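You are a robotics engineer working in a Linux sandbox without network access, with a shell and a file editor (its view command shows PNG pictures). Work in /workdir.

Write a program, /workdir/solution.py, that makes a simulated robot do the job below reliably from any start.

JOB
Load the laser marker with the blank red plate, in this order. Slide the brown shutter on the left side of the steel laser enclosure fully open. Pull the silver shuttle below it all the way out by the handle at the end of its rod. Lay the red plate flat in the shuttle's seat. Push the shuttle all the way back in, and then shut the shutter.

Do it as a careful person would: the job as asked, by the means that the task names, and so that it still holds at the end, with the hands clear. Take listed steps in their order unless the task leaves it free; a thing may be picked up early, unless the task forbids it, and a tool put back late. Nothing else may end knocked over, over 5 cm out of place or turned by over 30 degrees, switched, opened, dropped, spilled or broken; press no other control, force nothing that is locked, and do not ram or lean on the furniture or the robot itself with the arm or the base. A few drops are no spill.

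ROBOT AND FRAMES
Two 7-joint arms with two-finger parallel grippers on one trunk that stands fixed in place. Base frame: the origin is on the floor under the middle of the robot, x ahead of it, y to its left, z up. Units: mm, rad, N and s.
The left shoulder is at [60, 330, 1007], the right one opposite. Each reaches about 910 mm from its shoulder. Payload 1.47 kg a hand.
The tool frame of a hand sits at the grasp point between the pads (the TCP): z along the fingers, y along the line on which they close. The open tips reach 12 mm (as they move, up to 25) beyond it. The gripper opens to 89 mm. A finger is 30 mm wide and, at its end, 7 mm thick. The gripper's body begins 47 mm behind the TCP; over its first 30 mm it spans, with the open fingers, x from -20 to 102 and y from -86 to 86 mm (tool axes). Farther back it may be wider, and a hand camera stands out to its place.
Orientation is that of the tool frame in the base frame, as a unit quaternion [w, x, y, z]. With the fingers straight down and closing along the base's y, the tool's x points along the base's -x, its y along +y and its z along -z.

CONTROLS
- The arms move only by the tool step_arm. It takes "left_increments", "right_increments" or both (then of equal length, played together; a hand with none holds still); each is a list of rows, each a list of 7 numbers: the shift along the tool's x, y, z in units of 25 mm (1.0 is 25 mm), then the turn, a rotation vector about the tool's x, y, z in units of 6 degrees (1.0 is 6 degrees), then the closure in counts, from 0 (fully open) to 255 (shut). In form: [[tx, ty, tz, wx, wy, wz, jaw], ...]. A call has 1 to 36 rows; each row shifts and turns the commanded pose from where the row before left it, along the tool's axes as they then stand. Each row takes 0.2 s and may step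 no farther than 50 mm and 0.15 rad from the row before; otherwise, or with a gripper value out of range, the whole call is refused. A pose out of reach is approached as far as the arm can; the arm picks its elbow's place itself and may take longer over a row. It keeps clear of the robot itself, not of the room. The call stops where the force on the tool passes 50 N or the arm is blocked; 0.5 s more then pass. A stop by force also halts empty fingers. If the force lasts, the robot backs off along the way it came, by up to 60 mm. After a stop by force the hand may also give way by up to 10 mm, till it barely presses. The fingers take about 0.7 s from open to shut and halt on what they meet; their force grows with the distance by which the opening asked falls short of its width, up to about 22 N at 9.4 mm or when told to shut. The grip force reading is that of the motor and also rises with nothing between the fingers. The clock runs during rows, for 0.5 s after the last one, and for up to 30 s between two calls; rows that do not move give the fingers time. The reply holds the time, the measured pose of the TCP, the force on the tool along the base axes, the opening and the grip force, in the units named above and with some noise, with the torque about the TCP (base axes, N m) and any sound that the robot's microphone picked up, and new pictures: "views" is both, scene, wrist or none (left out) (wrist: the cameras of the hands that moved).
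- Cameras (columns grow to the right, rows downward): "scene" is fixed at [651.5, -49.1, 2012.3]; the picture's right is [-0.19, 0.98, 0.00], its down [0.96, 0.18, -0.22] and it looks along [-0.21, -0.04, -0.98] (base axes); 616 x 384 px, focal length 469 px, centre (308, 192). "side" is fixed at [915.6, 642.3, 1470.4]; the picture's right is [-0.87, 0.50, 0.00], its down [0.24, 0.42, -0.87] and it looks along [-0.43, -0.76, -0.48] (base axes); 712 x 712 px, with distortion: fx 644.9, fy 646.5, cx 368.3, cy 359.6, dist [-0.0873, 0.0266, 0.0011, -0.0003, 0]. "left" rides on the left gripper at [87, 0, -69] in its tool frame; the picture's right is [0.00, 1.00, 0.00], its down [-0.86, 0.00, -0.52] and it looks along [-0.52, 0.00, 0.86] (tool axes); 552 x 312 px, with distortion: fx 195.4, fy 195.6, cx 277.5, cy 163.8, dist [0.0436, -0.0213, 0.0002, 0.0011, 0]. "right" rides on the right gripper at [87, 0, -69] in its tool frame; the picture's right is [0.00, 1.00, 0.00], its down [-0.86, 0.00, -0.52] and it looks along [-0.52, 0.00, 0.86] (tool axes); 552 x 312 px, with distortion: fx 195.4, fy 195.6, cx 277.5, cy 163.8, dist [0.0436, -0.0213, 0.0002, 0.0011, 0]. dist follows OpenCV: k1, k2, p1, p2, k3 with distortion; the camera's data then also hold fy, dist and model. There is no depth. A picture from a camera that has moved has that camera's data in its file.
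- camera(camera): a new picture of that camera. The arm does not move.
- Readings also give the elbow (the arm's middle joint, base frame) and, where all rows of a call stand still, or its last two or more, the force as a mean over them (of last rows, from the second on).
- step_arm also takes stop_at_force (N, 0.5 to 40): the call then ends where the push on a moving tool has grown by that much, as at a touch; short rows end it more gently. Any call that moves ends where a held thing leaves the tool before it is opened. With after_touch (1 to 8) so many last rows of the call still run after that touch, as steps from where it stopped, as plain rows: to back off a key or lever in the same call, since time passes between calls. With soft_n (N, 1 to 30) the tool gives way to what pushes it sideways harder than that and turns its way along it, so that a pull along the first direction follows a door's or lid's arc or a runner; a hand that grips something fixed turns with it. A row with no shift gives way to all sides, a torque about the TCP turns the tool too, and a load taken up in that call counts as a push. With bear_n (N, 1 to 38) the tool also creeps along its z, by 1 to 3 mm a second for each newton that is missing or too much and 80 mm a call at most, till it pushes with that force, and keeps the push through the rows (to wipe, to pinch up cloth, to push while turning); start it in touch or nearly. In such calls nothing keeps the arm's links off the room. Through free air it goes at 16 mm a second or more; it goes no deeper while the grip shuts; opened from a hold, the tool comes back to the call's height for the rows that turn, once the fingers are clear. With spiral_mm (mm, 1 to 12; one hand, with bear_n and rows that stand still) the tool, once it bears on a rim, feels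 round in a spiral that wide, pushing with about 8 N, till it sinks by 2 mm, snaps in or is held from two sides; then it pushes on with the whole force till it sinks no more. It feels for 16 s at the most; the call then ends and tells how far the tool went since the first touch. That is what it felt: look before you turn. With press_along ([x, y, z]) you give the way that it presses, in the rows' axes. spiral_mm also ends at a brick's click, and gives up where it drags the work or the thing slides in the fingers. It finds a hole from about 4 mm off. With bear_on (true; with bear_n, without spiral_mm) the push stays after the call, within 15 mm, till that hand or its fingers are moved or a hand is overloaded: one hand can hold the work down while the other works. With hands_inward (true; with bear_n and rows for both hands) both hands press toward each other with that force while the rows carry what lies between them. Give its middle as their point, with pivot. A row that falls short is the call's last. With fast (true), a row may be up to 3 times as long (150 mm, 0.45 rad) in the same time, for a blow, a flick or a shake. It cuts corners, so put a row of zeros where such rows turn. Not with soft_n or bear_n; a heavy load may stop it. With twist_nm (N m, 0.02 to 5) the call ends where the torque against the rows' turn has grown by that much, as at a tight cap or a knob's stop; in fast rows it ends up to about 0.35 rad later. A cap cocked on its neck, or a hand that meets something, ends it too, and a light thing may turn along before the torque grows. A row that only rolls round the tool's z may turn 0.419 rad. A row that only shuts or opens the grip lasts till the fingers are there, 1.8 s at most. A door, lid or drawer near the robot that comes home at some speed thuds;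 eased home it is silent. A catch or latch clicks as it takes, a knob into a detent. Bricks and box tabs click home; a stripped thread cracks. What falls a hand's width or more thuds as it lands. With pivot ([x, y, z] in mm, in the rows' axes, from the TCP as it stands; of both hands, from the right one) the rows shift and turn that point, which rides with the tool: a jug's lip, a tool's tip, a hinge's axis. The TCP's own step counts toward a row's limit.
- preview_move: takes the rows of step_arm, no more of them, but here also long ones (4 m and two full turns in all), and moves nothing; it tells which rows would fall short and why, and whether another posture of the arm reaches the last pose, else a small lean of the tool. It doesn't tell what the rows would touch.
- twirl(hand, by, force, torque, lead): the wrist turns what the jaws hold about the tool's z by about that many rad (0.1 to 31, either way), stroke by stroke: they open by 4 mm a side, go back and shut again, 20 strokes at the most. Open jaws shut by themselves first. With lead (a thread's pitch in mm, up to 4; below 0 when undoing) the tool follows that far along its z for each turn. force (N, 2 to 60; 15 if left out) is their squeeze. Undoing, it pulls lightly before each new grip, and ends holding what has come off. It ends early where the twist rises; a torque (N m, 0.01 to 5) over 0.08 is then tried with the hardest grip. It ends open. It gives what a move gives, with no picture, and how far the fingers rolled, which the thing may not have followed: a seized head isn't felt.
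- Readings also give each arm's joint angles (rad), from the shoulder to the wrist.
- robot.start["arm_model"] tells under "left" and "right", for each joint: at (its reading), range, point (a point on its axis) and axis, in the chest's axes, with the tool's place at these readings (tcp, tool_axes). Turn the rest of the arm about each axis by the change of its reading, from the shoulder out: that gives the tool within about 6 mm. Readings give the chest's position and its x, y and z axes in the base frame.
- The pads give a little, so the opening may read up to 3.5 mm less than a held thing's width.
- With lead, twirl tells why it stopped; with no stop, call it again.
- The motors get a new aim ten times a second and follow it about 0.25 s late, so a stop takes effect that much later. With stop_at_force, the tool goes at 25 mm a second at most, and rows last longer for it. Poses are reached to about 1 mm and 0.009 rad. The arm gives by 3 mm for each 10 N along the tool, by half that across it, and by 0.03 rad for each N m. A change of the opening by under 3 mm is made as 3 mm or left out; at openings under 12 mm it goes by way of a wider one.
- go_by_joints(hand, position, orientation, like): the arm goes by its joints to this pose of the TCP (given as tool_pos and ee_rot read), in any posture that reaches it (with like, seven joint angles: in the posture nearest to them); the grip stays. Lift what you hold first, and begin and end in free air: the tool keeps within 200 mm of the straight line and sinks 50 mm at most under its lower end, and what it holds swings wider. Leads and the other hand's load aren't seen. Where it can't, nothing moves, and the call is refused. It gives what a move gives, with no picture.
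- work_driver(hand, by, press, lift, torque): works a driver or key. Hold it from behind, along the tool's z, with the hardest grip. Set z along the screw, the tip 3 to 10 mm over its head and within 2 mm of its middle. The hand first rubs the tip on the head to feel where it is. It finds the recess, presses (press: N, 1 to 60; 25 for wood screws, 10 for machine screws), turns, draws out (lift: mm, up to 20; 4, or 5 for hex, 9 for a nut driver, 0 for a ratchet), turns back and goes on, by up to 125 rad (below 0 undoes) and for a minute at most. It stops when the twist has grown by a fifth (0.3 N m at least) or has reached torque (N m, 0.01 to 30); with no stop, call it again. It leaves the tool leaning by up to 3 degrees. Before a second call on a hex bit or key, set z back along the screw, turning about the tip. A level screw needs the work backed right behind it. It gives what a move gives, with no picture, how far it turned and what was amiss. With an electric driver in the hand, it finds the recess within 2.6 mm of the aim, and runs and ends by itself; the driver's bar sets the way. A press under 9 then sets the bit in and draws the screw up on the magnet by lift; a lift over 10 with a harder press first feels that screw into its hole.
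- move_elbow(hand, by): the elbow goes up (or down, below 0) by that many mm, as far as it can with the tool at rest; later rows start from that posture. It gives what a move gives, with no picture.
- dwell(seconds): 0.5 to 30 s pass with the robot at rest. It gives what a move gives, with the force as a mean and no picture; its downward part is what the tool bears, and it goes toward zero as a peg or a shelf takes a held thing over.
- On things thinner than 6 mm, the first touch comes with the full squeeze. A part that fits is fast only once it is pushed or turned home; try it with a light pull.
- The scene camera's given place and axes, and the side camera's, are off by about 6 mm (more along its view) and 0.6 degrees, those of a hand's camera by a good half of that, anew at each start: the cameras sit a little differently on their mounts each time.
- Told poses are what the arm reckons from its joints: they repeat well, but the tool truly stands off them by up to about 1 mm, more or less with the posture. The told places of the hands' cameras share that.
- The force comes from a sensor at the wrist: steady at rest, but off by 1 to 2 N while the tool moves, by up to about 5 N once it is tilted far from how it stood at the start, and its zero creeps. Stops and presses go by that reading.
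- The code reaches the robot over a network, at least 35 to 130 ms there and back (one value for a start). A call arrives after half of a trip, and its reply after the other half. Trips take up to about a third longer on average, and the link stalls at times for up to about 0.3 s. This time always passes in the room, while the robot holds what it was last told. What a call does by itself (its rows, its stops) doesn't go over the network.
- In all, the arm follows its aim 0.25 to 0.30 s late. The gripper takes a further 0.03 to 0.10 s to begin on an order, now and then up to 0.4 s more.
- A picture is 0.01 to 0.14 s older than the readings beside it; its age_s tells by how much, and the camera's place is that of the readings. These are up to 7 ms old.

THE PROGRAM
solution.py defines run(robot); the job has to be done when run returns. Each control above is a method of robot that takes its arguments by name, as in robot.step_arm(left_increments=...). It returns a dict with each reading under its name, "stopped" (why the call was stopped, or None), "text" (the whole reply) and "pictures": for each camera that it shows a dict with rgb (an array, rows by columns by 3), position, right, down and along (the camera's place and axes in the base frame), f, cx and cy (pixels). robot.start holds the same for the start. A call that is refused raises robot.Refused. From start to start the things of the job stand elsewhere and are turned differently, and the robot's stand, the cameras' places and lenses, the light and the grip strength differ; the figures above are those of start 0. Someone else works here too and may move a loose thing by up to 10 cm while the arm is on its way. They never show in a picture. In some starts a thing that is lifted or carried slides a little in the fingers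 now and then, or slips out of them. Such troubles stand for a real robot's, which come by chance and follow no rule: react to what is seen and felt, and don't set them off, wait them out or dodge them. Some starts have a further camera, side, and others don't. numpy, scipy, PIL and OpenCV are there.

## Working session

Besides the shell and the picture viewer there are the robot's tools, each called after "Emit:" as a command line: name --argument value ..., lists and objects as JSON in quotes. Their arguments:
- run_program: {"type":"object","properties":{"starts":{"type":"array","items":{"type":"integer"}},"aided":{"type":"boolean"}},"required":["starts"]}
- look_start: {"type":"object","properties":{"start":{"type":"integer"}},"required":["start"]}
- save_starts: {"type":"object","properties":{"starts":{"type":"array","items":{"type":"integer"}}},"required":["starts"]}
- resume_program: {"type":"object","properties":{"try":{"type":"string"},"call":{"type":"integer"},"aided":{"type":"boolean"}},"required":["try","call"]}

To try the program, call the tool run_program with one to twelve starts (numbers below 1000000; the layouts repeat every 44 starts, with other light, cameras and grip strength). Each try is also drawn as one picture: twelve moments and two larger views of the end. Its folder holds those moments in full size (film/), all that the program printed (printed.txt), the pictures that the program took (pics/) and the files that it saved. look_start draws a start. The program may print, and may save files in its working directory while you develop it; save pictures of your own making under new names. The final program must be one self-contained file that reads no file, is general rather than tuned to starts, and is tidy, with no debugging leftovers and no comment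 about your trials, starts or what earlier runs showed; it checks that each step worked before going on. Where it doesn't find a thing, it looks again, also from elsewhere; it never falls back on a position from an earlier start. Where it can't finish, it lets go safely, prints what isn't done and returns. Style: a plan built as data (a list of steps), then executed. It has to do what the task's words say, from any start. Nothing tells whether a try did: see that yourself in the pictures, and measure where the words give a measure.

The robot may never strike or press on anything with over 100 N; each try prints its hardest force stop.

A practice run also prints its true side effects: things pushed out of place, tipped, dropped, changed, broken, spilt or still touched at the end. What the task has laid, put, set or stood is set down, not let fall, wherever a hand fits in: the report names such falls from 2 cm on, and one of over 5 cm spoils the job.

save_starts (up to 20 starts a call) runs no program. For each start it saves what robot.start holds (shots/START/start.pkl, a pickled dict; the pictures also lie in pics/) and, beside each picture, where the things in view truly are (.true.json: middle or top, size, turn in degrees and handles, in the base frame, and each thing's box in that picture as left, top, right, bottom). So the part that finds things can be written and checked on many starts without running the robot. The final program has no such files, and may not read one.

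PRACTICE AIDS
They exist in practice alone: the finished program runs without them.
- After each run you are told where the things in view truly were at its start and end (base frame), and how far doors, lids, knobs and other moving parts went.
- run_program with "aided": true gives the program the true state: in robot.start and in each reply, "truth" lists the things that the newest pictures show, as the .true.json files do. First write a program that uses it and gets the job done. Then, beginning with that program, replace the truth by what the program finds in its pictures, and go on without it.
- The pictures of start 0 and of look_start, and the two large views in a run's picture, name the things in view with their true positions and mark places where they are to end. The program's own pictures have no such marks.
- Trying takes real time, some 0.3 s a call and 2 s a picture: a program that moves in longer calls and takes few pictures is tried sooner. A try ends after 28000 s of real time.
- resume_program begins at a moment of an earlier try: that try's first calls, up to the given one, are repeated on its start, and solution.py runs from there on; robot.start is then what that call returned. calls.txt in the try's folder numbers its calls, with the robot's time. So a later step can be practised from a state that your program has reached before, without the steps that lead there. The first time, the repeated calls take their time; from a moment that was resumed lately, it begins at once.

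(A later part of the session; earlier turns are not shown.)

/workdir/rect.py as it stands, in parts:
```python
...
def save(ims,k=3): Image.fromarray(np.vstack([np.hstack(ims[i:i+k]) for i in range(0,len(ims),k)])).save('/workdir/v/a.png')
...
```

Emit:
run_program --starts '[8837,8838,8839,8840,8841,8842,8843,13200,13201,13202,13203,13205]'

```text
start 8837: the program ran to its end; ended at 264 s after 155 calls; force stops 0; side effects: none; picture: runs/034_start8837/film.png
truly, at the start (base frame, mm): laser shutter middle [564.0, -381.0, 999.0], slid to -0.0 (shut 0.0, open 100.0); marking shuttle middle [561.0, -434.0, 948.0], slid to 0.0 (shut 0.0, open 150.0); blank plate middle [580.0, -139.0, 901.0], turned -24.0 degrees
truly, at the end (base frame, mm): laser shutter middle [564.0, -381.0, 999.0], slid to -0.0 (shut 0.0, open 100.0); marking shuttle middle [561.0, -434.0, 948.0], slid to -0.0 (shut 0.0, open 150.0); blank plate middle [562.0, -470.0, 955.0], turned -90.0 degrees
truly, parts that move: laser shutter slides from 0 (shut) to 100 (open) mm: -0 at the start, -0 to 100 on the way, -0 at the end; marking shuttle slides from 0 (shut) to 150 (open) mm: 0 at the start, 0 to 150 on the way, -0 at the end
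find the laser marker
have the red plate within reach
slide the shutter fully open
pull the shuttle all the way out
lay the red plate flat in the seat
  the plate left the fingers
  the plate left the fingers
  the plate left the fingers
push the shuttle all the way in
shut the shutter
take the hands clear
The laser marker is loaded.

start 8838: the program ran to its end; ended at 243 s after 120 calls; force stops 0; side effects: none; picture: runs/034_start8838/film.png
truly, at the start (base frame, mm): laser shutter middle [614.0, -331.0, 999.0], slid to -0.0 (shut 0.0, open 100.0); marking shuttle middle [611.0, -384.0, 948.0], slid to 0.0 (shut 0.0, open 150.0); blank plate middle [743.0, 223.0, 901.0], turned 117.0 degrees
truly, at the end (base frame, mm): laser shutter middle [614.0, -331.0, 999.0], slid to -0.0 (shut 0.0, open 100.0); marking shuttle middle [611.0, -384.0, 948.0], slid to 0.0 (shut 0.0, open 150.0); blank plate middle [611.0, -420.0, 955.0], turned 90.0 degrees
truly, parts that move: laser shutter slides from 0 (shut) to 100 (open) mm: -0 at the start, -0 to 100 on the way, -0 at the end; marking shuttle slides from 0 (shut) to 150 (open) mm: 0 at the start, 0 to 150 on the way, 0 at the end
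find the laser marker
have the red plate within reach
slide the shutter fully open
pull the shuttle all the way out
lay the red plate flat in the seat
push the shuttle all the way in
shut the shutter
take the hands clear
The laser marker is loaded.

start 8839: the program ran to its end; ended at 179 s after 87 calls; force stops 0; side effects: none; picture: runs/034_start8839/film.png
truly, at the start (base frame, mm): laser shutter middle [564.0, -381.0, 999.0], slid to -0.0 (shut 0.0, open 100.0); marking shuttle middle [561.0, -434.0, 948.0], slid to 0.0 (shut 0.0, open 150.0); blank plate middle [603.0, -103.0, 901.0], turned -70.0 degrees; blank plate middle [487.0, 140.0, 901.0], turned -90.0 degrees; electric screwdriver middle [825.0, -69.0, 1102.0], turned -90.0 degrees
truly, at the end (base frame, mm): laser shutter middle [564.0, -381.0, 999.0], slid to -0.0 (shut 0.0, open 100.0); marking shuttle middle [561.0, -434.0, 948.0], slid to -0.0 (shut 0.0, open 150.0); blank plate middle [561.0, -469.0, 955.0], turned -90.0 degrees
truly, parts that move: laser shutter slides from 0 (shut) to 100 (open) mm: -0 at the start, -0 to 100 on the way, -0 at the end; marking shuttle slides from 0 (shut) to 150 (open) mm: 0 at the start, 0 to 150 on the way, -0 at the end
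find the laser marker
have the red plate within reach
slide the shutter fully open
pull the shuttle all the way out
lay the red plate flat in the seat
push the shuttle all the way in
shut the shutter
take the hands clear
The laser marker is loaded.

start 8840: the program ran to its end; ended at 224 s after 110 calls; force stops 0; side effects: none; picture: runs/034_start8840/film.png
truly, at the start (base frame, mm): laser shutter middle [564.0, -381.0, 999.0], slid to -0.0 (shut 0.0, open 100.0); marking shuttle middle [561.0, -434.0, 948.0], slid to 0.0 (shut 0.0, open 150.0); blank plate middle [731.0, -56.0, 901.0], turned 91.0 degrees; blank plate middle [560.0, 55.0, 901.0], turned -90.0 degrees; electric screwdriver middle [825.0, -69.0, 1102.0], turned -90.0 degrees
truly, at the end (base frame, mm): laser shutter middle [564.0, -381.0, 999.0], slid to -0.0 (shut 0.0, open 100.0); marking shuttle middle [561.0, -434.0, 948.0], slid to 0.0 (shut 0.0, open 150.0); blank plate middle [562.0, -470.0, 955.0], turned 90.0 degrees
truly, parts that move: laser shutter slides from 0 (shut) to 100 (open) mm: -0 at the start, -0 to 100 on the way, -0 at the end; marking shuttle slides from 0 (shut) to 150 (open) mm: 0 at the start, 0 to 150 on the way, 0 at the end
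find the laser marker
have the red plate within reach
slide the shutter fully open
pull the shuttle all the way out
lay the red plate flat in the seat
push the shuttle all the way in
shut the shutter
take the hands clear
The laser marker is loaded.

start 8841: the program ran to its end; ended at 183 s after 91 calls; force stops 0; side effects: none; picture: runs/034_start8841/film.png
truly, at the start (base frame, mm): laser shutter middle [564.0, -481.0, 999.0], slid to -0.0 (shut 0.0, open 100.0); marking shuttle middle [561.0, -534.0, 948.0], slid to 0.0 (shut 0.0, open 150.0); blank plate middle [511.0, -75.0, 901.0], turned -88.0 degrees; blank plate middle [653.0, 40.0, 901.0], turned -90.0 degrees
truly, at the end (base frame, mm): laser shutter middle [564.0, -481.0, 999.0], slid to -0.0 (shut 0.0, open 100.0); marking shuttle middle [561.0, -534.0, 948.0], slid to -0.0 (shut 0.0, open 150.0); blank plate middle [561.0, -570.0, 955.0], turned -90.0 degrees
truly, parts that move: laser shutter slides from 0 (shut) to 100 (open) mm: -0 at the start, -0 to 100 on the way, -0 at the end; marking shuttle slides from 0 (shut) to 150 (open) mm: 0 at the start, 0 to 150 on the way, -0 at the end
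find the laser marker
have the red plate within reach
slide the shutter fully open
pull the shuttle all the way out
lay the red plate flat in the seat
push the shuttle all the way in
shut the shutter
take the hands clear
The laser marker is loaded.

start 8842: the program ran to its end; ended at 205 s after 110 calls; force stops 0; side effects: none; picture: runs/034_start8842/film.png
truly, at the start (base frame, mm): laser shutter middle [664.0, -281.0, 999.0], slid to -0.0 (shut 0.0, open 100.0); marking shuttle middle [661.0, -334.0, 948.0], slid to 0.0 (shut 0.0, open 150.0); blank plate middle [674.0, -16.0, 901.0], turned -172.0 degrees
truly, at the end (base frame, mm): laser shutter middle [664.0, -281.0, 999.0], slid to -0.0 (shut 0.0, open 100.0); marking shuttle middle [661.0, -334.0, 948.0], slid to -0.0 (shut 0.0, open 150.0); blank plate middle [660.0, -370.0, 955.0], turned 90.0 degrees
truly, parts that move: laser shutter slides from 0 (shut) to 100 (open) mm: -0 at the start, -0 to 100 on the way, -0 at the end; marking shuttle slides from 0 (shut) to 150 (open) mm: 0 at the start, 0 to 150 on the way, -0 at the end
find the laser marker
have the red plate within reach
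slide the shutter fully open
pull the shuttle all the way out
lay the red plate flat in the seat
push the shuttle all the way in
shut the shutter
take the hands clear
The laser marker is loaded.

start 8843: the program ran to its end; ended at 204 s after 107 calls; force stops 0; side effects: none; picture: runs/034_start8843/film.png
truly, at the start (base frame, mm): laser shutter middle [664.0, -381.0, 999.0], slid to -0.0 (shut 0.0, open 100.0); marking shuttle middle [661.0, -434.0, 948.0], slid to 0.0 (shut 0.0, open 150.0); blank plate middle [635.0, -141.0, 901.0], turned 32.0 degrees
truly, at the end (base frame, mm): laser shutter middle [664.0, -381.0, 999.0], slid to -0.0 (shut 0.0, open 100.0); marking shuttle middle [661.0, -434.0, 948.0], slid to -0.0 (shut 0.0, open 150.0); blank plate middle [661.0, -469.0, 955.0], turned -90.0 degrees
truly, parts that move: laser shutter slides from 0 (shut) to 100 (open) mm: -0 at the start, -0 to 100 on the way, -0 at the end; marking shuttle slides from 0 (shut) to 150 (open) mm: 0 at the start, 0 to 150 on the way, -0 at the end
find the laser marker
have the red plate within reach
slide the shutter fully open
pull the shuttle all the way out
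lay the red plate flat in the seat
push the shuttle all the way in
shut the shutter
take the hands clear
The laser marker is loaded.

start 13200: the program ran to its end; ended at 354 s after 201 calls; force stops 0; side effects: none; picture: runs/034_start13200/film.png
truly, at the start (base frame, mm): laser shutter middle [664.0, -281.0, 999.0], slid to -0.0 (shut 0.0, open 100.0); marking shuttle middle [661.0, -334.0, 948.0], slid to 0.0 (shut 0.0, open 150.0); blank plate middle [668.0, 234.0, 901.0], turned 51.0 degrees
truly, at the end (base frame, mm): laser shutter middle [664.0, -281.0, 999.0], slid to -0.0 (shut 0.0, open 100.0); marking shuttle middle [661.0, -334.0, 948.0], slid to -0.0 (shut 0.0, open 150.0); blank plate middle [661.0, -371.0, 955.0], turned 90.0 degrees
truly, parts that move: laser shutter slides from 0 (shut) to 100 (open) mm: -0 at the start, -0 to 100 on the way, -0 at the end; marking shuttle slides from 0 (shut) to 150 (open) mm: 0 at the start, 0 to 150 on the way, -0 at the end
find the laser marker
have the red plate within reach
  the plate left the fingers
slide the shutter fully open
pull the shuttle all the way out
lay the red plate flat in the seat
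  the plate left the fingers
  the plate left the fingers
  the plate left the fingers
push the shuttle all the way in
shut the shutter
take the hands clear
The laser marker is loaded.

start 13201: the program ran to its end; ended at 182 s after 88 calls; force stops 0; side effects: none; picture: runs/034_start13201/film.png
truly, at the start (base frame, mm): laser shutter middle [614.0, -431.0, 999.0], slid to -0.0 (shut 0.0, open 100.0); marking shuttle middle [611.0, -484.0, 948.0], slid to 0.0 (shut 0.0, open 150.0); blank plate middle [524.0, 12.0, 901.0], turned 15.0 degrees; blank plate middle [610.0, 23.0, 901.0], turned -90.0 degrees
truly, at the end (base frame, mm): laser shutter middle [614.0, -431.0, 999.0], slid to -0.0 (shut 0.0, open 100.0); marking shuttle middle [611.0, -484.0, 948.0], slid to -0.0 (shut 0.0, open 150.0); blank plate middle [612.0, -520.0, 955.0], turned 90.0 degrees
truly, parts that move: laser shutter slides from 0 (shut) to 100 (open) mm: -0 at the start, -0 to 100 on the way, -0 at the end; marking shuttle slides from 0 (shut) to 150 (open) mm: 0 at the start, 0 to 150 on the way, -0 at the end
find the laser marker
have the red plate within reach
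slide the shutter fully open
pull the shuttle all the way out
lay the red plate flat in the seat
push the shuttle all the way in
shut the shutter
take the hands clear
The laser marker is loaded.

start 13202: the program ran to its end; ended at 227 s after 118 calls; force stops 0; side effects: none; picture: runs/034_start13202/film.png
truly, at the start (base frame, mm): laser shutter middle [614.0, -331.0, 999.0], slid to -0.0 (shut 0.0, open 100.0); marking shuttle middle [611.0, -384.0, 948.0], slid to 0.0 (shut 0.0, open 150.0); blank plate middle [520.0, -105.0, 901.0], turned 173.0 degrees; blank plate middle [610.0, 159.0, 901.0], turned -90.0 degrees; electric screwdriver middle [875.0, -19.0, 1102.0], turned -90.0 degrees
truly, at the end (base frame, mm): laser shutter middle [614.0, -331.0, 999.0], slid to -0.0 (shut 0.0, open 100.0); marking shuttle middle [611.0, -384.0, 948.0], slid to -0.0 (shut 0.0, open 150.0); blank plate middle [611.0, -420.0, 955.0], turned 91.0 degrees
truly, parts that move: laser shutter slides from 0 (shut) to 100 (open) mm: -0 at the start, -0 to 100 on the way, -0 at the end; marking shuttle slides from 0 (shut) to 150 (open) mm: 0 at the start, 0 to 150 on the way, -0 at the end
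find the laser marker
have the red plate within reach
slide the shutter fully open
pull the shuttle all the way out
lay the red plate flat in the seat
  the plate left the fingers
push the shuttle all the way in
shut the shutter
take the hands clear
The laser marker is loaded.

start 13203: the program ran to its end; ended at 242 s after 129 calls; force stops 0; side effects: none; picture: runs/034_start13203/film.png
truly, at the start (base frame, mm): laser shutter middle [714.0, -331.0, 999.0], slid to -0.0 (shut 0.0, open 100.0); marking shuttle middle [711.0, -384.0, 948.0], slid to 0.0 (shut 0.0, open 150.0); blank plate middle [687.0, 61.0, 901.0], turned 0.0 degrees; blank plate middle [619.0, 190.0, 901.0], turned -90.0 degrees
truly, at the end (base frame, mm): laser shutter middle [714.0, -331.0, 999.0], slid to -0.0 (shut 0.0, open 100.0); marking shuttle middle [711.0, -384.0, 948.0], slid to 0.0 (shut 0.0, open 150.0); blank plate middle [712.0, -420.0, 955.0], turned -90.0 degrees
truly, parts that move: laser shutter slides from 0 (shut) to 100 (open) mm: -0 at the start, -0 to 100 on the way, -0 at the end; marking shuttle slides from 0 (shut) to 150 (open) mm: 0 at the start, 0 to 150 on the way, 0 at the end
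find the laser marker
have the red plate within reach
slide the shutter fully open
pull the shuttle all the way out
lay the red plate flat in the seat
  the plate lies 62 mm from where it was expected
push the shuttle all the way in
shut the shutter
take the hands clear
The laser marker is loaded.

start 13205: the program ran to its end; ended at 232 s after 131 calls; force stops 0; side effects: none; picture: runs/034_start13205/film.png
truly, at the start (base frame, mm): laser shutter middle [714.0, -331.0, 999.0], slid to -0.0 (shut 0.0, open 100.0); marking shuttle middle [711.0, -384.0, 948.0], slid to 0.0 (shut 0.0, open 150.0); blank plate middle [792.0, -60.0, 901.0], turned -149.0 degrees; blank plate middle [664.0, 190.0, 901.0], turned -90.0 degrees
truly, at the end (base frame, mm): laser shutter middle [714.0, -331.0, 999.0], slid to -0.0 (shut 0.0, open 100.0); marking shuttle middle [711.0, -384.0, 948.0], slid to 0.0 (shut 0.0, open 150.0); blank plate middle [711.0, -420.0, 955.0], turned 90.0 degrees
truly, parts that move: laser shutter slides from 0 (shut) to 100 (open) mm: -0 at the start, -0 to 100 on the way, -0 at the end; marking shuttle slides from 0 (shut) to 150 (open) mm: 0 at the start, 0 to 150 on the way, 0 at the end
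find the laser marker
have the red plate within reach
  the plate left the fingers
  the plate left the fingers
slide the shutter fully open
pull the shuttle all the way out
lay the red plate flat in the seat
push the shuttle all the way in
shut the shutter
take the hands clear
The laser marker is loaded.
```

View /workdir/runs/034_start13200/film.png

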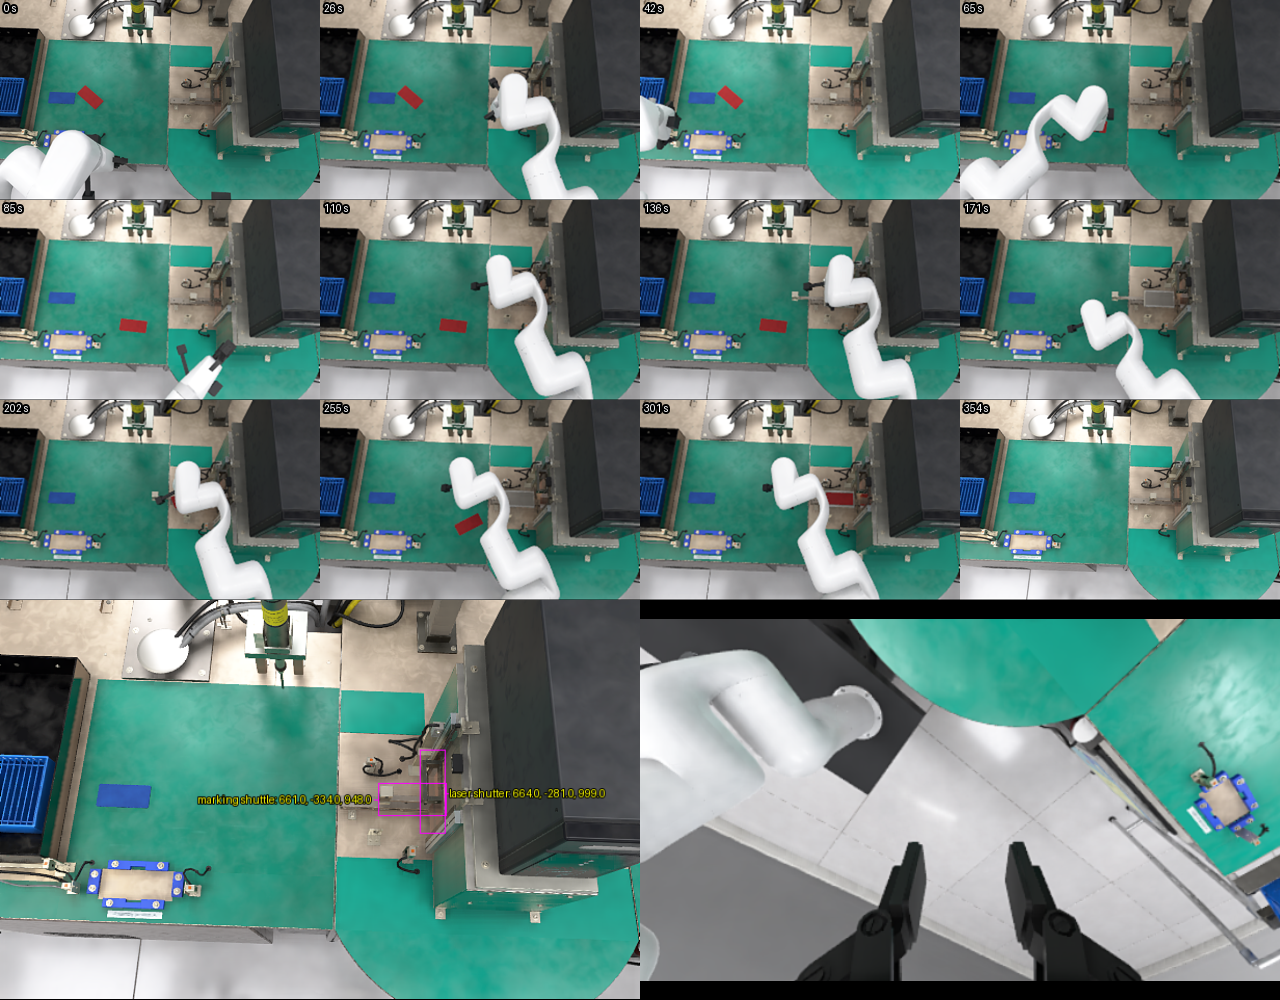

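Emit:
run_program --starts '[13204,13206,13207,13208,13209,13210,13211,13212,13213,13214,13215,13216]'

```text
start 13204: the program ran to its end; ended at 231 s after 114 calls; force stops 0; side effects: none; picture: runs/035_start13204/film.png
truly, at the start (base frame, mm): laser shutter middle [564.0, -381.0, 999.0], slid to -0.0 (shut 0.0, open 100.0); marking shuttle middle [561.0, -434.0, 948.0], slid to 0.0 (shut 0.0, open 150.0); blank plate middle [759.0, 29.0, 901.0], turned -79.0 degrees; electric screwdriver middle [825.0, -69.0, 1102.0], turned -90.0 degrees; blank plate middle [560.0, 260.0, 901.0], turned -90.0 degrees
truly, at the end (base frame, mm): laser shutter middle [564.0, -381.0, 999.0], slid to -0.0 (shut 0.0, open 100.0); marking shuttle middle [561.0, -434.0, 948.0], slid to -0.0 (shut 0.0, open 150.0); blank plate middle [561.0, -469.0, 955.0], turned -90.0 degrees
truly, parts that move: laser shutter slides from 0 (shut) to 100 (open) mm: -0 at the start, -0 to 100 on the way, -0 at the end; marking shuttle slides from 0 (shut) to 150 (open) mm: 0 at the start, 0 to 150 on the way, -0 at the end
find the laser marker
have the red plate within reach
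slide the shutter fully open
pull the shuttle all the way out
lay the red plate flat in the seat
push the shuttle all the way in
shut the shutter
take the hands clear
The laser marker is loaded.

start 13206: the program ran to its end; ended at 299 s after 162 calls; force stops 0; side effects: none; picture: runs/035_start13206/film.png
truly, at the start (base frame, mm): laser shutter middle [714.0, -331.0, 999.0], slid to -0.0 (shut 0.0, open 100.0); marking shuttle middle [711.0, -384.0, 948.0], slid to 0.0 (shut 0.0, open 150.0); blank plate middle [892.0, 73.0, 901.0], turned -92.0 degrees; blank plate middle [672.0, 190.0, 901.0], turned -90.0 degrees
truly, at the end (base frame, mm): laser shutter middle [714.0, -331.0, 999.0], slid to -0.0 (shut 0.0, open 100.0); marking shuttle middle [711.0, -384.0, 948.0], slid to -0.0 (shut 0.0, open 150.0); blank plate middle [711.0, -421.0, 955.0], turned -90.0 degrees
truly, parts that move: laser shutter slides from 0 (shut) to 100 (open) mm: -0 at the start, -0 to 100 on the way, -0 at the end; marking shuttle slides from 0 (shut) to 150 (open) mm: 0 at the start, 0 to 150 on the way, -0 at the end
find the laser marker
have the red plate within reach
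  the plate lies 6 mm from where it was expected
slide the shutter fully open
pull the shuttle all the way out
lay the red plate flat in the seat
push the shuttle all the way in
shut the shutter
take the hands clear
The laser marker is loaded.

start 13207: the program ran to its end; ended at 215 s after 112 calls; force stops 0; side effects: none; picture: runs/035_start13207/film.png
truly, at the start (base frame, mm): laser shutter middle [614.0, -431.0, 999.0], slid to -0.0 (shut 0.0, open 100.0); marking shuttle middle [611.0, -484.0, 948.0], slid to 0.0 (shut 0.0, open 150.0); blank plate middle [662.0, -39.0, 901.0], turned 14.0 degrees; blank plate middle [563.0, 90.0, 901.0], turned -90.0 degrees; electric screwdriver middle [875.0, -119.0, 1102.0], turned -90.0 degrees
truly, at the end (base frame, mm): laser shutter middle [614.0, -431.0, 999.0], slid to -0.0 (shut 0.0, open 100.0); marking shuttle middle [611.0, -484.0, 948.0], slid to -0.0 (shut 0.0, open 150.0); blank plate middle [611.0, -520.0, 955.0], turned -90.0 degrees
truly, parts that move: laser shutter slides from 0 (shut) to 100 (open) mm: -0 at the start, -0 to 100 on the way, -0 at the end; marking shuttle slides from 0 (shut) to 150 (open) mm: 0 at the start, 0 to 150 on the way, -0 at the end
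find the laser marker
have the red plate within reach
slide the shutter fully open
pull the shuttle all the way out
lay the red plate flat in the seat
  the plate lies 35 mm from where it was expected
  the plate lies 35 mm from where it was expected
  the plate left the fingers
push the shuttle all the way in
shut the shutter
take the hands clear
The laser marker is loaded.

start 13208: the program ran to its end; ended at 290 s after 149 calls; force stops 0; side effects: none; picture: runs/035_start13208/film.png
truly, at the start (base frame, mm): laser shutter middle [664.0, -331.0, 999.0], slid to -0.0 (shut 0.0, open 100.0); marking shuttle middle [661.0, -384.0, 948.0], slid to 0.0 (shut 0.0, open 150.0); blank plate middle [673.0, 182.0, 901.0], turned -179.0 degrees; blank plate middle [571.0, 190.0, 901.0], turned -90.0 degrees
truly, at the end (base frame, mm): laser shutter middle [664.0, -331.0, 999.0], slid to -0.0 (shut 0.0, open 100.0); marking shuttle middle [661.0, -384.0, 948.0], slid to -0.0 (shut 0.0, open 150.0); blank plate middle [662.0, -419.0, 955.0], turned 90.0 degrees
truly, parts that move: laser shutter slides from 0 (shut) to 100 (open) mm: -0 at the start, -0 to 100 on the way, -0 at the end; marking shuttle slides from 0 (shut) to 150 (open) mm: 0 at the start, 0 to 150 on the way, -0 at the end
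find the laser marker
have the red plate within reach
  the plate lies 80 mm from where it was expected
slide the shutter fully open
pull the shuttle all the way out
lay the red plate flat in the seat
  the plate left the fingers
push the shuttle all the way in
shut the shutter
take the hands clear
The laser marker is loaded.

start 13209: the program ran to its end; ended at 243 s after 124 calls; force stops 0; side effects: none; picture: runs/035_start13209/film.png
truly, at the start (base frame, mm): laser shutter middle [664.0, -381.0, 999.0], slid to -0.0 (shut 0.0, open 100.0); marking shuttle middle [661.0, -434.0, 948.0], slid to 0.0 (shut 0.0, open 150.0); blank plate middle [728.0, -24.0, 901.0], turned -67.0 degrees
truly, at the end (base frame, mm): laser shutter middle [664.0, -381.0, 999.0], slid to -0.0 (shut 0.0, open 100.0); marking shuttle middle [661.0, -434.0, 948.0], slid to -0.0 (shut 0.0, open 150.0); blank plate middle [661.0, -470.0, 955.0], turned -90.0 degrees
truly, parts that move: laser shutter slides from 0 (shut) to 100 (open) mm: -0 at the start, -0 to 100 on the way, -0 at the end; marking shuttle slides from 0 (shut) to 150 (open) mm: 0 at the start, 0 to 150 on the way, -0 at the end
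find the laser marker
have the red plate within reach
slide the shutter fully open
pull the shuttle all the way out
lay the red plate flat in the seat
push the shuttle all the way in
shut the shutter
take the hands clear
The laser marker is loaded.

start 13210: the program ran to its end; ended at 180 s after 89 calls; force stops 0; side effects: none; picture: runs/035_start13210/film.png
truly, at the start (base frame, mm): laser shutter middle [564.0, -381.0, 999.0], slid to -0.0 (shut 0.0, open 100.0); marking shuttle middle [561.0, -434.0, 948.0], slid to 0.0 (shut 0.0, open 150.0); blank plate middle [509.0, -130.0, 901.0], turned 8.0 degrees
truly, at the end (base frame, mm): laser shutter middle [564.0, -381.0, 999.0], slid to -0.0 (shut 0.0, open 100.0); marking shuttle middle [561.0, -434.0, 948.0], slid to -0.0 (shut 0.0, open 150.0); blank plate middle [561.0, -471.0, 955.0], turned -90.0 degrees
truly, parts that move: laser shutter slides from 0 (shut) to 100 (open) mm: -0 at the start, -0 to 100 on the way, -0 at the end; marking shuttle slides from 0 (shut) to 150 (open) mm: 0 at the start, 0 to 150 on the way, -0 at the end
find the laser marker
have the red plate within reach
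slide the shutter fully open
pull the shuttle all the way out
lay the red plate flat in the seat
push the shuttle all the way in
shut the shutter
take the hands clear
The laser marker is loaded.

start 13211: the program ran to its end; ended at 279 s after 154 calls; force stops 0; side effects: none; picture: runs/035_start13211/film.png
truly, at the start (base frame, mm): laser shutter middle [614.0, -331.0, 999.0], slid to -0.0 (shut 0.0, open 100.0); marking shuttle middle [611.0, -384.0, 948.0], slid to 0.0 (shut 0.0, open 150.0); blank plate middle [801.0, 20.0, 901.0], turned -78.0 degrees
truly, at the end (base frame, mm): laser shutter middle [614.0, -331.0, 999.0], slid to -0.0 (shut 0.0, open 100.0); marking shuttle middle [611.0, -384.0, 948.0], slid to 0.0 (shut 0.0, open 150.0); blank plate middle [611.0, -420.0, 955.0], turned -90.0 degrees
truly, parts that move: laser shutter slides from 0 (shut) to 100 (open) mm: -0 at the start, -0 to 100 on the way, -0 at the end; marking shuttle slides from 0 (shut) to 150 (open) mm: 0 at the start, 0 to 150 on the way, 0 at the end
find the laser marker
have the red plate within reach
slide the shutter fully open
pull the shuttle all the way out
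lay the red plate flat in the seat
  the plate lies 87 mm from where it was expected
  the plate left the fingers
push the shuttle all the way in
shut the shutter
take the hands clear
The laser marker is loaded.

start 13212: the program ran to its end; ended at 186 s after 88 calls; force stops 0; side effects: none; picture: runs/035_start13212/film.png
truly, at the start (base frame, mm): laser shutter middle [664.0, -381.0, 999.0], slid to -0.0 (shut 0.0, open 100.0); marking shuttle middle [661.0, -434.0, 948.0], slid to 0.0 (shut 0.0, open 150.0); blank plate middle [583.0, 65.0, 901.0], turned -112.0 degrees; blank plate middle [660.0, 216.0, 901.0], turned -90.0 degrees
truly, at the end (base frame, mm): laser shutter middle [664.0, -381.0, 999.0], slid to -0.0 (shut 0.0, open 100.0); marking shuttle middle [661.0, -434.0, 948.0], slid to -0.0 (shut 0.0, open 150.0); blank plate middle [661.0, -470.0, 955.0], turned -90.0 degrees
truly, parts that move: laser shutter slides from 0 (shut) to 100 (open) mm: -0 at the start, -0 to 100 on the way, -0 at the end; marking shuttle slides from 0 (shut) to 150 (open) mm: 0 at the start, 0 to 150 on the way, -0 at the end
find the laser marker
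have the red plate within reach
slide the shutter fully open
pull the shuttle all the way out
lay the red plate flat in the seat
push the shuttle all the way in
shut the shutter
take the hands clear
The laser marker is loaded.

start 13213: the program ran to its end; ended at 184 s after 91 calls; force stops 0; side effects: none; picture: runs/035_start13213/film.png
truly, at the start (base frame, mm): laser shutter middle [614.0, -331.0, 999.0], slid to -0.0 (shut 0.0, open 100.0); marking shuttle middle [611.0, -384.0, 948.0], slid to 0.0 (shut 0.0, open 150.0); blank plate middle [553.0, -15.0, 901.0], turned 147.0 degrees; blank plate middle [542.0, 190.0, 901.0], turned -90.0 degrees; electric screwdriver middle [875.0, -19.0, 1102.0], turned -90.0 degrees
truly, at the end (base frame, mm): laser shutter middle [614.0, -331.0, 999.0], slid to -0.0 (shut 0.0, open 100.0); marking shuttle middle [611.0, -384.0, 948.0], slid to -0.0 (shut 0.0, open 150.0); blank plate middle [611.0, -420.0, 955.0], turned 90.0 degrees
truly, parts that move: laser shutter slides from 0 (shut) to 100 (open) mm: -0 at the start, -0 to 100 on the way, -0 at the end; marking shuttle slides from 0 (shut) to 150 (open) mm: 0 at the start, 0 to 150 on the way, -0 at the end
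find the laser marker
have the red plate within reach
slide the shutter fully open
pull the shuttle all the way out
lay the red plate flat in the seat
push the shuttle all the way in
shut the shutter
take the hands clear
The laser marker is loaded.

start 13214: the program ran to its end; ended at 217 s after 110 calls; force stops 0; side effects: none; picture: runs/035_start13214/film.png
truly, at the start (base frame, mm): laser shutter middle [564.0, -481.0, 999.0], slid to -0.0 (shut 0.0, open 100.0); marking shuttle middle [561.0, -534.0, 948.0], slid to 0.0 (shut 0.0, open 150.0); blank plate middle [726.0, -36.0, 901.0], turned -154.0 degrees; blank plate middle [560.0, 103.0, 901.0], turned -90.0 degrees
truly, at the end (base frame, mm): laser shutter middle [564.0, -481.0, 999.0], slid to -0.0 (shut 0.0, open 100.0); marking shuttle middle [561.0, -534.0, 948.0], slid to -0.0 (shut 0.0, open 150.0); blank plate middle [561.0, -571.0, 955.0], turned 90.0 degrees
truly, parts that move: laser shutter slides from 0 (shut) to 100 (open) mm: -0 at the start, -0 to 100 on the way, -0 at the end; marking shuttle slides from 0 (shut) to 150 (open) mm: 0 at the start, 0 to 150 on the way, -0 at the end
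find the laser marker
have the red plate within reach
slide the shutter fully open
pull the shuttle all the way out
lay the red plate flat in the seat
push the shuttle all the way in
shut the shutter
take the hands clear
The laser marker is loaded.

start 13215: the program ran to its end; ended at 192 s after 92 calls; force stops 0; side effects: none; picture: runs/035_start13215/film.png
truly, at the start (base frame, mm): laser shutter middle [664.0, -431.0, 999.0], slid to -0.0 (shut 0.0, open 100.0); marking shuttle middle [661.0, -484.0, 948.0], slid to 0.0 (shut 0.0, open 150.0); blank plate middle [659.0, -17.0, 901.0], turned -39.0 degrees
truly, at the end (base frame, mm): laser shutter middle [664.0, -431.0, 999.0], slid to -0.0 (shut 0.0, open 100.0); marking shuttle middle [661.0, -484.0, 948.0], slid to -0.0 (shut 0.0, open 150.0); blank plate middle [661.0, -521.0, 955.0], turned -89.0 degrees
truly, parts that move: laser shutter slides from 0 (shut) to 100 (open) mm: -0 at the start, -0 to 100 on the way, -0 at the end; marking shuttle slides from 0 (shut) to 150 (open) mm: 0 at the start, 0 to 150 on the way, -0 at the end
find the laser marker
have the red plate within reach
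slide the shutter fully open
pull the shuttle all the way out
lay the red plate flat in the seat
push the shuttle all the way in
shut the shutter
take the hands clear
The laser marker is loaded.

start 13216: the program ran to its end; ended at 289 s after 147 calls; force stops 0; side effects: none; picture: runs/035_start13216/film.png
truly, at the start (base frame, mm): laser shutter middle [664.0, -281.0, 999.0], slid to -0.0 (shut 0.0, open 100.0); marking shuttle middle [661.0, -334.0, 948.0], slid to 0.0 (shut 0.0, open 150.0); blank plate middle [856.0, 33.0, 901.0], turned -97.0 degrees
truly, at the end (base frame, mm): laser shutter middle [664.0, -281.0, 999.0], slid to -0.0 (shut 0.0, open 100.0); marking shuttle middle [661.0, -334.0, 948.0], slid to -0.0 (shut 0.0, open 150.0); blank plate middle [661.0, -370.0, 955.0], turned -90.0 degrees
truly, parts that move: laser shutter slides from 0 (shut) to 100 (open) mm: -0 at the start, -0 to 100 on the way, -0 at the end; marking shuttle slides from 0 (shut) to 150 (open) mm: 0 at the start, 0 to 150 on the way, -0 at the end
find the laser marker
have the red plate within reach
slide the shutter fully open
pull the shuttle all the way out
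lay the red plate flat in the seat
push the shuttle all the way in
shut the shutter
take the hands clear
The laser marker is loaded.
```

Emit:
run_program --starts '[13217,13218,13219,13220,13221,13222,13223,13224,13225,13226,13227,13228]'

```text
start 13217: the program ran to its end; ended at 267 s after 125 calls; force stops 0; side effects: none; picture: runs/036_start13217/film.png
truly, at the start (base frame, mm): laser shutter middle [664.0, -331.0, 999.0], slid to -0.0 (shut 0.0, open 100.0); marking shuttle middle [661.0, -384.0, 948.0], slid to 0.0 (shut 0.0, open 150.0); blank plate middle [739.0, 234.0, 901.0], turned 49.0 degrees
truly, at the end (base frame, mm): laser shutter middle [664.0, -331.0, 999.0], slid to -0.0 (shut 0.0, open 100.0); marking shuttle middle [661.0, -384.0, 948.0], slid to -0.0 (shut 0.0, open 150.0); blank plate middle [661.0, -420.0, 955.0], turned 90.0 degrees
truly, parts that move: laser shutter slides from 0 (shut) to 100 (open) mm: -0 at the start, -0 to 100 on the way, -0 at the end; marking shuttle slides from 0 (shut) to 150 (open) mm: 0 at the start, 0 to 150 on the way, -0 at the end
find the laser marker
have the red plate within reach
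slide the shutter fully open
pull the shuttle all the way out
lay the red plate flat in the seat
push the shuttle all the way in
shut the shutter
take the hands clear
The laser marker is loaded.

start 13218: the program ran to its end; ended at 305 s after 165 calls; force stops 0; side effects: none; picture: runs/036_start13218/film.png
truly, at the start (base frame, mm): laser shutter middle [714.0, -431.0, 999.0], slid to -0.0 (shut 0.0, open 100.0); marking shuttle middle [711.0, -484.0, 948.0], slid to 0.0 (shut 0.0, open 150.0); blank plate middle [876.0, -96.0, 901.0], turned -30.0 degrees
truly, at the end (base frame, mm): laser shutter middle [714.0, -431.0, 999.0], slid to -0.0 (shut 0.0, open 100.0); marking shuttle middle [711.0, -484.0, 948.0], slid to -0.0 (shut 0.0, open 150.0); blank plate middle [710.0, -520.0, 955.0], turned -90.0 degrees
truly, parts that move: laser shutter slides from 0 (shut) to 100 (open) mm: -0 at the start, -0 to 100 on the way, -0 at the end; marking shuttle slides from 0 (shut) to 150 (open) mm: 0 at the start, 0 to 150 on the way, -0 at the end
find the laser marker
have the red plate within reach
slide the shutter fully open
pull the shuttle all the way out
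lay the red plate flat in the seat
  the plate left the fingers
  the plate left the fingers
push the shuttle all the way in
shut the shutter
take the hands clear
The laser marker is loaded.

start 13219: the program ran to its end; ended at 181 s after 89 calls; force stops 0; side effects: none; picture: runs/036_start13219/film.png
truly, at the start (base frame, mm): laser shutter middle [664.0, -381.0, 999.0], slid to -0.0 (shut 0.0, open 100.0); marking shuttle middle [661.0, -434.0, 948.0], slid to 0.0 (shut 0.0, open 150.0); blank plate middle [592.0, -3.0, 901.0], turned -58.0 degrees
truly, at the end (base frame, mm): laser shutter middle [664.0, -381.0, 999.0], slid to -0.0 (shut 0.0, open 100.0); marking shuttle middle [661.0, -434.0, 948.0], slid to -0.0 (shut 0.0, open 150.0); blank plate middle [662.0, -470.0, 955.0], turned -90.0 degrees
truly, parts that move: laser shutter slides from 0 (shut) to 100 (open) mm: -0 at the start, -0 to 100 on the way, -0 at the end; marking shuttle slides from 0 (shut) to 150 (open) mm: 0 at the start, 0 to 150 on the way, -0 at the end
find the laser marker
have the red plate within reach
slide the shutter fully open
pull the shuttle all the way out
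lay the red plate flat in the seat
push the shuttle all the way in
shut the shutter
take the hands clear
The laser marker is loaded.

start 13220: the program ran to its end; ended at 191 s after 92 calls; force stops 0; side effects: none; picture: runs/036_start13220/film.png
truly, at the start (base frame, mm): laser shutter middle [664.0, -381.0, 999.0], slid to -0.0 (shut 0.0, open 100.0); marking shuttle middle [661.0, -434.0, 948.0], slid to 0.0 (shut 0.0, open 150.0); blank plate middle [578.0, 29.0, 901.0], turned 12.0 degrees; blank plate middle [660.0, 246.0, 901.0], turned -90.0 degrees
truly, at the end (base frame, mm): laser shutter middle [664.0, -381.0, 999.0], slid to -0.0 (shut 0.0, open 100.0); marking shuttle middle [661.0, -434.0, 948.0], slid to -0.0 (shut 0.0, open 150.0); blank plate middle [661.0, -469.0, 955.0], turned -90.0 degrees
truly, parts that move: laser shutter slides from 0 (shut) to 100 (open) mm: -0 at the start, -0 to 100 on the way, -0 at the end; marking shuttle slides from 0 (shut) to 150 (open) mm: 0 at the start, 0 to 150 on the way, -0 at the end
find the laser marker
have the red plate within reach
slide the shutter fully open
pull the shuttle all the way out
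lay the red plate flat in the seat
  the plate lies 58 mm from where it was expected
push the shuttle all the way in
shut the shutter
take the hands clear
The laser marker is loaded.

start 13221: the program ran to its end; ended at 203 s after 108 calls; force stops 0; side effects: none; picture: runs/036_start13221/film.png
truly, at the start (base frame, mm): laser shutter middle [714.0, -381.0, 999.0], slid to -0.0 (shut 0.0, open 100.0); marking shuttle middle [711.0, -434.0, 948.0], slid to 0.0 (shut 0.0, open 150.0); blank plate middle [619.0, -46.0, 901.0], turned -113.0 degrees; blank plate middle [639.0, 140.0, 901.0], turned -90.0 degrees
truly, at the end (base frame, mm): laser shutter middle [714.0, -381.0, 999.0], slid to -0.0 (shut 0.0, open 100.0); marking shuttle middle [711.0, -434.0, 948.0], slid to -0.0 (shut 0.0, open 150.0); blank plate middle [711.0, -469.0, 955.0], turned -90.0 degrees
truly, parts that move: laser shutter slides from 0 (shut) to 100 (open) mm: -0 at the start, -0 to 100 on the way, -0 at the end; marking shuttle slides from 0 (shut) to 150 (open) mm: 0 at the start, 0 to 150 on the way, -0 at the end
find the laser marker
have the red plate within reach
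slide the shutter fully open
pull the shuttle all the way out
lay the red plate flat in the seat
  the plate lies 96 mm from where it was expected
  the plate left the fingers
push the shuttle all the way in
shut the shutter
take the hands clear
The laser marker is loaded.

start 13222: the program ran to its end; ended at 240 s after 125 calls; force stops 0; side effects: none; picture: runs/036_start13222/film.png
truly, at the start (base frame, mm): laser shutter middle [614.0, -331.0, 999.0], slid to -0.0 (shut 0.0, open 100.0); marking shuttle middle [611.0, -384.0, 948.0], slid to 0.0 (shut 0.0, open 150.0); blank plate middle [697.0, 246.0, 901.0], turned -105.0 degrees
truly, at the end (base frame, mm): laser shutter middle [614.0, -331.0, 999.0], slid to -0.0 (shut 0.0, open 100.0); marking shuttle middle [611.0, -384.0, 948.0], slid to -0.0 (shut 0.0, open 150.0); blank plate middle [612.0, -420.0, 955.0], turned -90.0 degrees
truly, parts that move: laser shutter slides from 0 (shut) to 100 (open) mm: -0 at the start, -0 to 100 on the way, -0 at the end; marking shuttle slides from 0 (shut) to 150 (open) mm: 0 at the start, 0 to 150 on the way, -0 at the end
find the laser marker
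have the red plate within reach
slide the shutter fully open
pull the shuttle all the way out
lay the red plate flat in the seat
push the shuttle all the way in
shut the shutter
take the hands clear
The laser marker is loaded.

start 13223: the program ran to its end; ended at 260 s after 137 calls; force stops 0; side effects: none; picture: runs/036_start13223/film.png
truly, at the start (base frame, mm): laser shutter middle [714.0, -331.0, 999.0], slid to -0.0 (shut 0.0, open 100.0); marking shuttle middle [711.0, -384.0, 948.0], slid to 0.0 (shut 0.0, open 150.0); blank plate middle [751.0, 142.0, 901.0], turned 112.0 degrees
truly, at the end (base frame, mm): laser shutter middle [714.0, -331.0, 999.0], slid to -0.0 (shut 0.0, open 100.0); marking shuttle middle [711.0, -384.0, 948.0], slid to 0.0 (shut 0.0, open 150.0); blank plate middle [711.0, -420.0, 955.0], turned 90.0 degrees
truly, parts that move: laser shutter slides from 0 (shut) to 100 (open) mm: -0 at the start, -0 to 100 on the way, -0 at the end; marking shuttle slides from 0 (shut) to 150 (open) mm: 0 at the start, 0 to 150 on the way, 0 at the end
find the laser marker
have the red plate within reach
  the plate left the fingers
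slide the shutter fully open
pull the shuttle all the way out
lay the red plate flat in the seat
  the plate left the fingers
push the shuttle all the way in
shut the shutter
take the hands clear
The laser marker is loaded.

start 13224: the program ran to its end; ended at 180 s after 85 calls; force stops 0; side effects: none; picture: runs/036_start13224/film.png
truly, at the start (base frame, mm): laser shutter middle [564.0, -381.0, 999.0], slid to -0.0 (shut 0.0, open 100.0); marking shuttle middle [561.0, -434.0, 948.0], slid to 0.0 (shut 0.0, open 150.0); blank plate middle [657.0, 34.0, 901.0], turned -20.0 degrees; blank plate middle [560.0, 87.0, 901.0], turned -90.0 degrees; electric screwdriver middle [825.0, -69.0, 1102.0], turned -90.0 degrees
truly, at the end (base frame, mm): laser shutter middle [564.0, -381.0, 999.0], slid to -0.0 (shut 0.0, open 100.0); marking shuttle middle [561.0, -434.0, 948.0], slid to 0.0 (shut 0.0, open 150.0); blank plate middle [561.0, -469.0, 955.0], turned -90.0 degrees
truly, parts that move: laser shutter slides from 0 (shut) to 100 (open) mm: -0 at the start, -0 to 100 on the way, -0 at the end; marking shuttle slides from 0 (shut) to 150 (open) mm: 0 at the start, 0 to 150 on the way, 0 at the end
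find the laser marker
have the red plate within reach
slide the shutter fully open
pull the shuttle all the way out
lay the red plate flat in the seat
push the shuttle all the way in
shut the shutter
take the hands clear
The laser marker is loaded.

start 13225: the program ran to its end; ended at 224 s after 117 calls; force stops 0; side effects: none; picture: runs/036_start13225/film.png
truly, at the start (base frame, mm): laser shutter middle [614.0, -431.0, 999.0], slid to -0.0 (shut 0.0, open 100.0); marking shuttle middle [611.0, -484.0, 948.0], slid to 0.0 (shut 0.0, open 150.0); blank plate middle [654.0, -189.0, 901.0], turned 95.0 degrees
truly, at the end (base frame, mm): laser shutter middle [614.0, -431.0, 999.0], slid to -0.0 (shut 0.0, open 100.0); marking shuttle middle [611.0, -484.0, 948.0], slid to 0.0 (shut 0.0, open 150.0); blank plate middle [611.0, -520.0, 955.0], turned 90.0 degrees
truly, parts that move: laser shutter slides from 0 (shut) to 100 (open) mm: -0 at the start, -0 to 100 on the way, -0 at the end; marking shuttle slides from 0 (shut) to 150 (open) mm: 0 at the start, 0 to 150 on the way, 0 at the end
find the laser marker
have the red plate within reach
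slide the shutter fully open
pull the shuttle all the way out
lay the red plate flat in the seat
  the plate lies 16 mm from where it was expected
push the shuttle all the way in
shut the shutter
take the hands clear
The laser marker is loaded.

start 13226: the program ran to its end; ended at 253 s after 122 calls; force stops 0; side effects: none; picture: runs/036_start13226/film.png
truly, at the start (base frame, mm): laser shutter middle [564.0, -381.0, 999.0], slid to -0.0 (shut 0.0, open 100.0); marking shuttle middle [561.0, -434.0, 948.0], slid to 0.0 (shut 0.0, open 150.0); blank plate middle [591.0, 143.0, 901.0], turned -65.0 degrees
truly, at the end (base frame, mm): laser shutter middle [564.0, -381.0, 999.0], slid to -0.0 (shut 0.0, open 100.0); marking shuttle middle [561.0, -434.0, 948.0], slid to -0.0 (shut 0.0, open 150.0); blank plate middle [561.0, -470.0, 955.0], turned -90.0 degrees
truly, parts that move: laser shutter slides from 0 (shut) to 100 (open) mm: -0 at the start, -0 to 100 on the way, -0 at the end; marking shuttle slides from 0 (shut) to 150 (open) mm: 0 at the start, 0 to 150 on the way, -0 at the end
find the laser marker
have the red plate within reach
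  the plate left the fingers
  the plate left the fingers
slide the shutter fully open
pull the shuttle all the way out
lay the red plate flat in the seat
push the shuttle all the way in
shut the shutter
take the hands clear
The laser marker is loaded.

start 13227: the program ran to its end; ended at 200 s after 89 calls; force stops 0; side effects: none; picture: runs/036_start13227/film.png
truly, at the start (base frame, mm): laser shutter middle [201.0, -810.0, 999.0], slid to -0.0 (shut 0.0, open 100.0); marking shuttle middle [161.0, -845.0, 948.0], slid to 0.0 (shut 0.0, open 150.0); blank plate middle [488.0, -751.0, 901.0], turned -36.0 degrees
truly, at the end (base frame, mm): laser shutter middle [201.0, -810.0, 999.0], slid to -0.0 (shut 0.0, open 100.0); marking shuttle middle [161.0, -845.0, 948.0], slid to -0.0 (shut 0.0, open 150.0); blank plate middle [136.0, -870.0, 955.0], turned -135.0 degrees
truly, parts that move: laser shutter slides from 0 (shut) to 100 (open) mm: -0 at the start, -0 to 100 on the way, -0 at the end; marking shuttle slides from 0 (shut) to 150 (open) mm: 0 at the start, 0 to 150 on the way, -0 at the end; screwdriver power switch turns from 0 (shut) to 90 (open) degrees: 90 at the start, 90 to 90 on the way, 90 at the end
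find the laser marker
have the red plate within reach
slide the shutter fully open
pull the shuttle all the way out
lay the red plate flat in the seat
push the shuttle all the way in
shut the shutter
take the hands clear
The laser marker is loaded.

start 13228: the program ran to its end; ended at 225 s after 114 calls; force stops 0; side effects: none; picture: runs/036_start13228/film.png
truly, at the start (base frame, mm): laser shutter middle [764.0, -381.0, 999.0], slid to -0.0 (shut 0.0, open 100.0); marking shuttle middle [761.0, -434.0, 948.0], slid to 0.0 (shut 0.0, open 150.0); blank plate middle [838.0, -43.0, 901.0], turned 166.0 degrees
truly, at the end (base frame, mm): laser shutter middle [764.0, -381.0, 999.0], slid to -0.0 (shut 0.0, open 100.0); marking shuttle middle [761.0, -434.0, 948.0], slid to -0.0 (shut 0.0, open 150.0); blank plate middle [761.0, -469.0, 955.0], turned 90.0 degrees
truly, parts that move: laser shutter slides from 0 (shut) to 100 (open) mm: -0 at the start, -0 to 100 on the way, -0 at the end; marking shuttle slides from 0 (shut) to 150 (open) mm: 0 at the start, 0 to 150 on the way, -0 at the end
find the laser marker
have the red plate within reach
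slide the shutter fully open
pull the shuttle all the way out
lay the red plate flat in the seat
push the shuttle all the way in
shut the shutter
take the hands clear
The laser marker is loaded.
```

```bash
cd /workdir && ls runs/035_start13207 runs/035_start13207/pics | head -80; grep -n camera runs/035_start13207/calls.txt
```

```text
runs/035_start13207:
calls.txt
film
film.png
pics
printed.txt
solution.py

runs/035_start13207/pics:
000_left.json
000_left.png
000_right.json
000_right.png
000_scene.json
000_scene.png
000_side.json
000_side.png
013_right.json
013_right.png
015_right.json
015_right.png
018_right.json
018_right.png
020_right.json
020_right.png
021_scene.json
021_scene.png
033_right.json
033_right.png
049_right.json
049_right.png
054_right.json
054_right.png
057_right.json
057_right.png
061_right.json
061_right.png
063_right.json
063_right.png
071_right.json
071_right.png
076_right.json
076_right.png
082_right.json
082_right.png
084_right.json
084_right.png
092_right.json
092_right.png
096_right.json
096_right.png
099_right.json
099_right.png
101_right.json
101_right.png
103_right.json
103_right.png
110_right.json
110_right.png
122_right.json
122_right.png
134_right.json
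134_right.png
9:9 28.5 s camera
11:11 32.0 s camera
13:13 36.9 s camera
15:15 39.8 s camera
16:16 40.0 s camera
25:25 62.8 s camera
37:37 90.7 s camera
41:41 96.0 s camera
44:44 98.6 s camera
47:47 101.5 s camera
49:49 103.8 s camera
56:56 113.8 s camera
60:60 118.5 s camera
65:65 128.8 s camera
67:67 130.9 s camera
74:74 141.0 s camera
77:77 145.5 s camera
79:79 151.4 s camera
81:81 152.8 s camera
83:83 153.7 s camera
89:89 161.2 s camera
99:99 183.3 s camera
109:109 205.9 s camera
```

```bash
cd /workdir/runs/035_start13207/pics && python3 -c "
from PIL import Image, ImageDraw
ns=['021_scene','054_right','057_right','061_right','063_right','071_right','076_right','082_right','084_right']
W=Image.new('RGB',(552*3,312*3))
for i,n in enumerate(ns):
    im=Image.open(n+'.png').convert('RGB').resize((552,312)); ImageDraw.Draw(im).text((4,4),n,fill=(255,255,0)); W.paste(im,(552*(i%3),312*(i//3)))
W.save('/tmp/m13207.png')"
```

```text
(no output)
```

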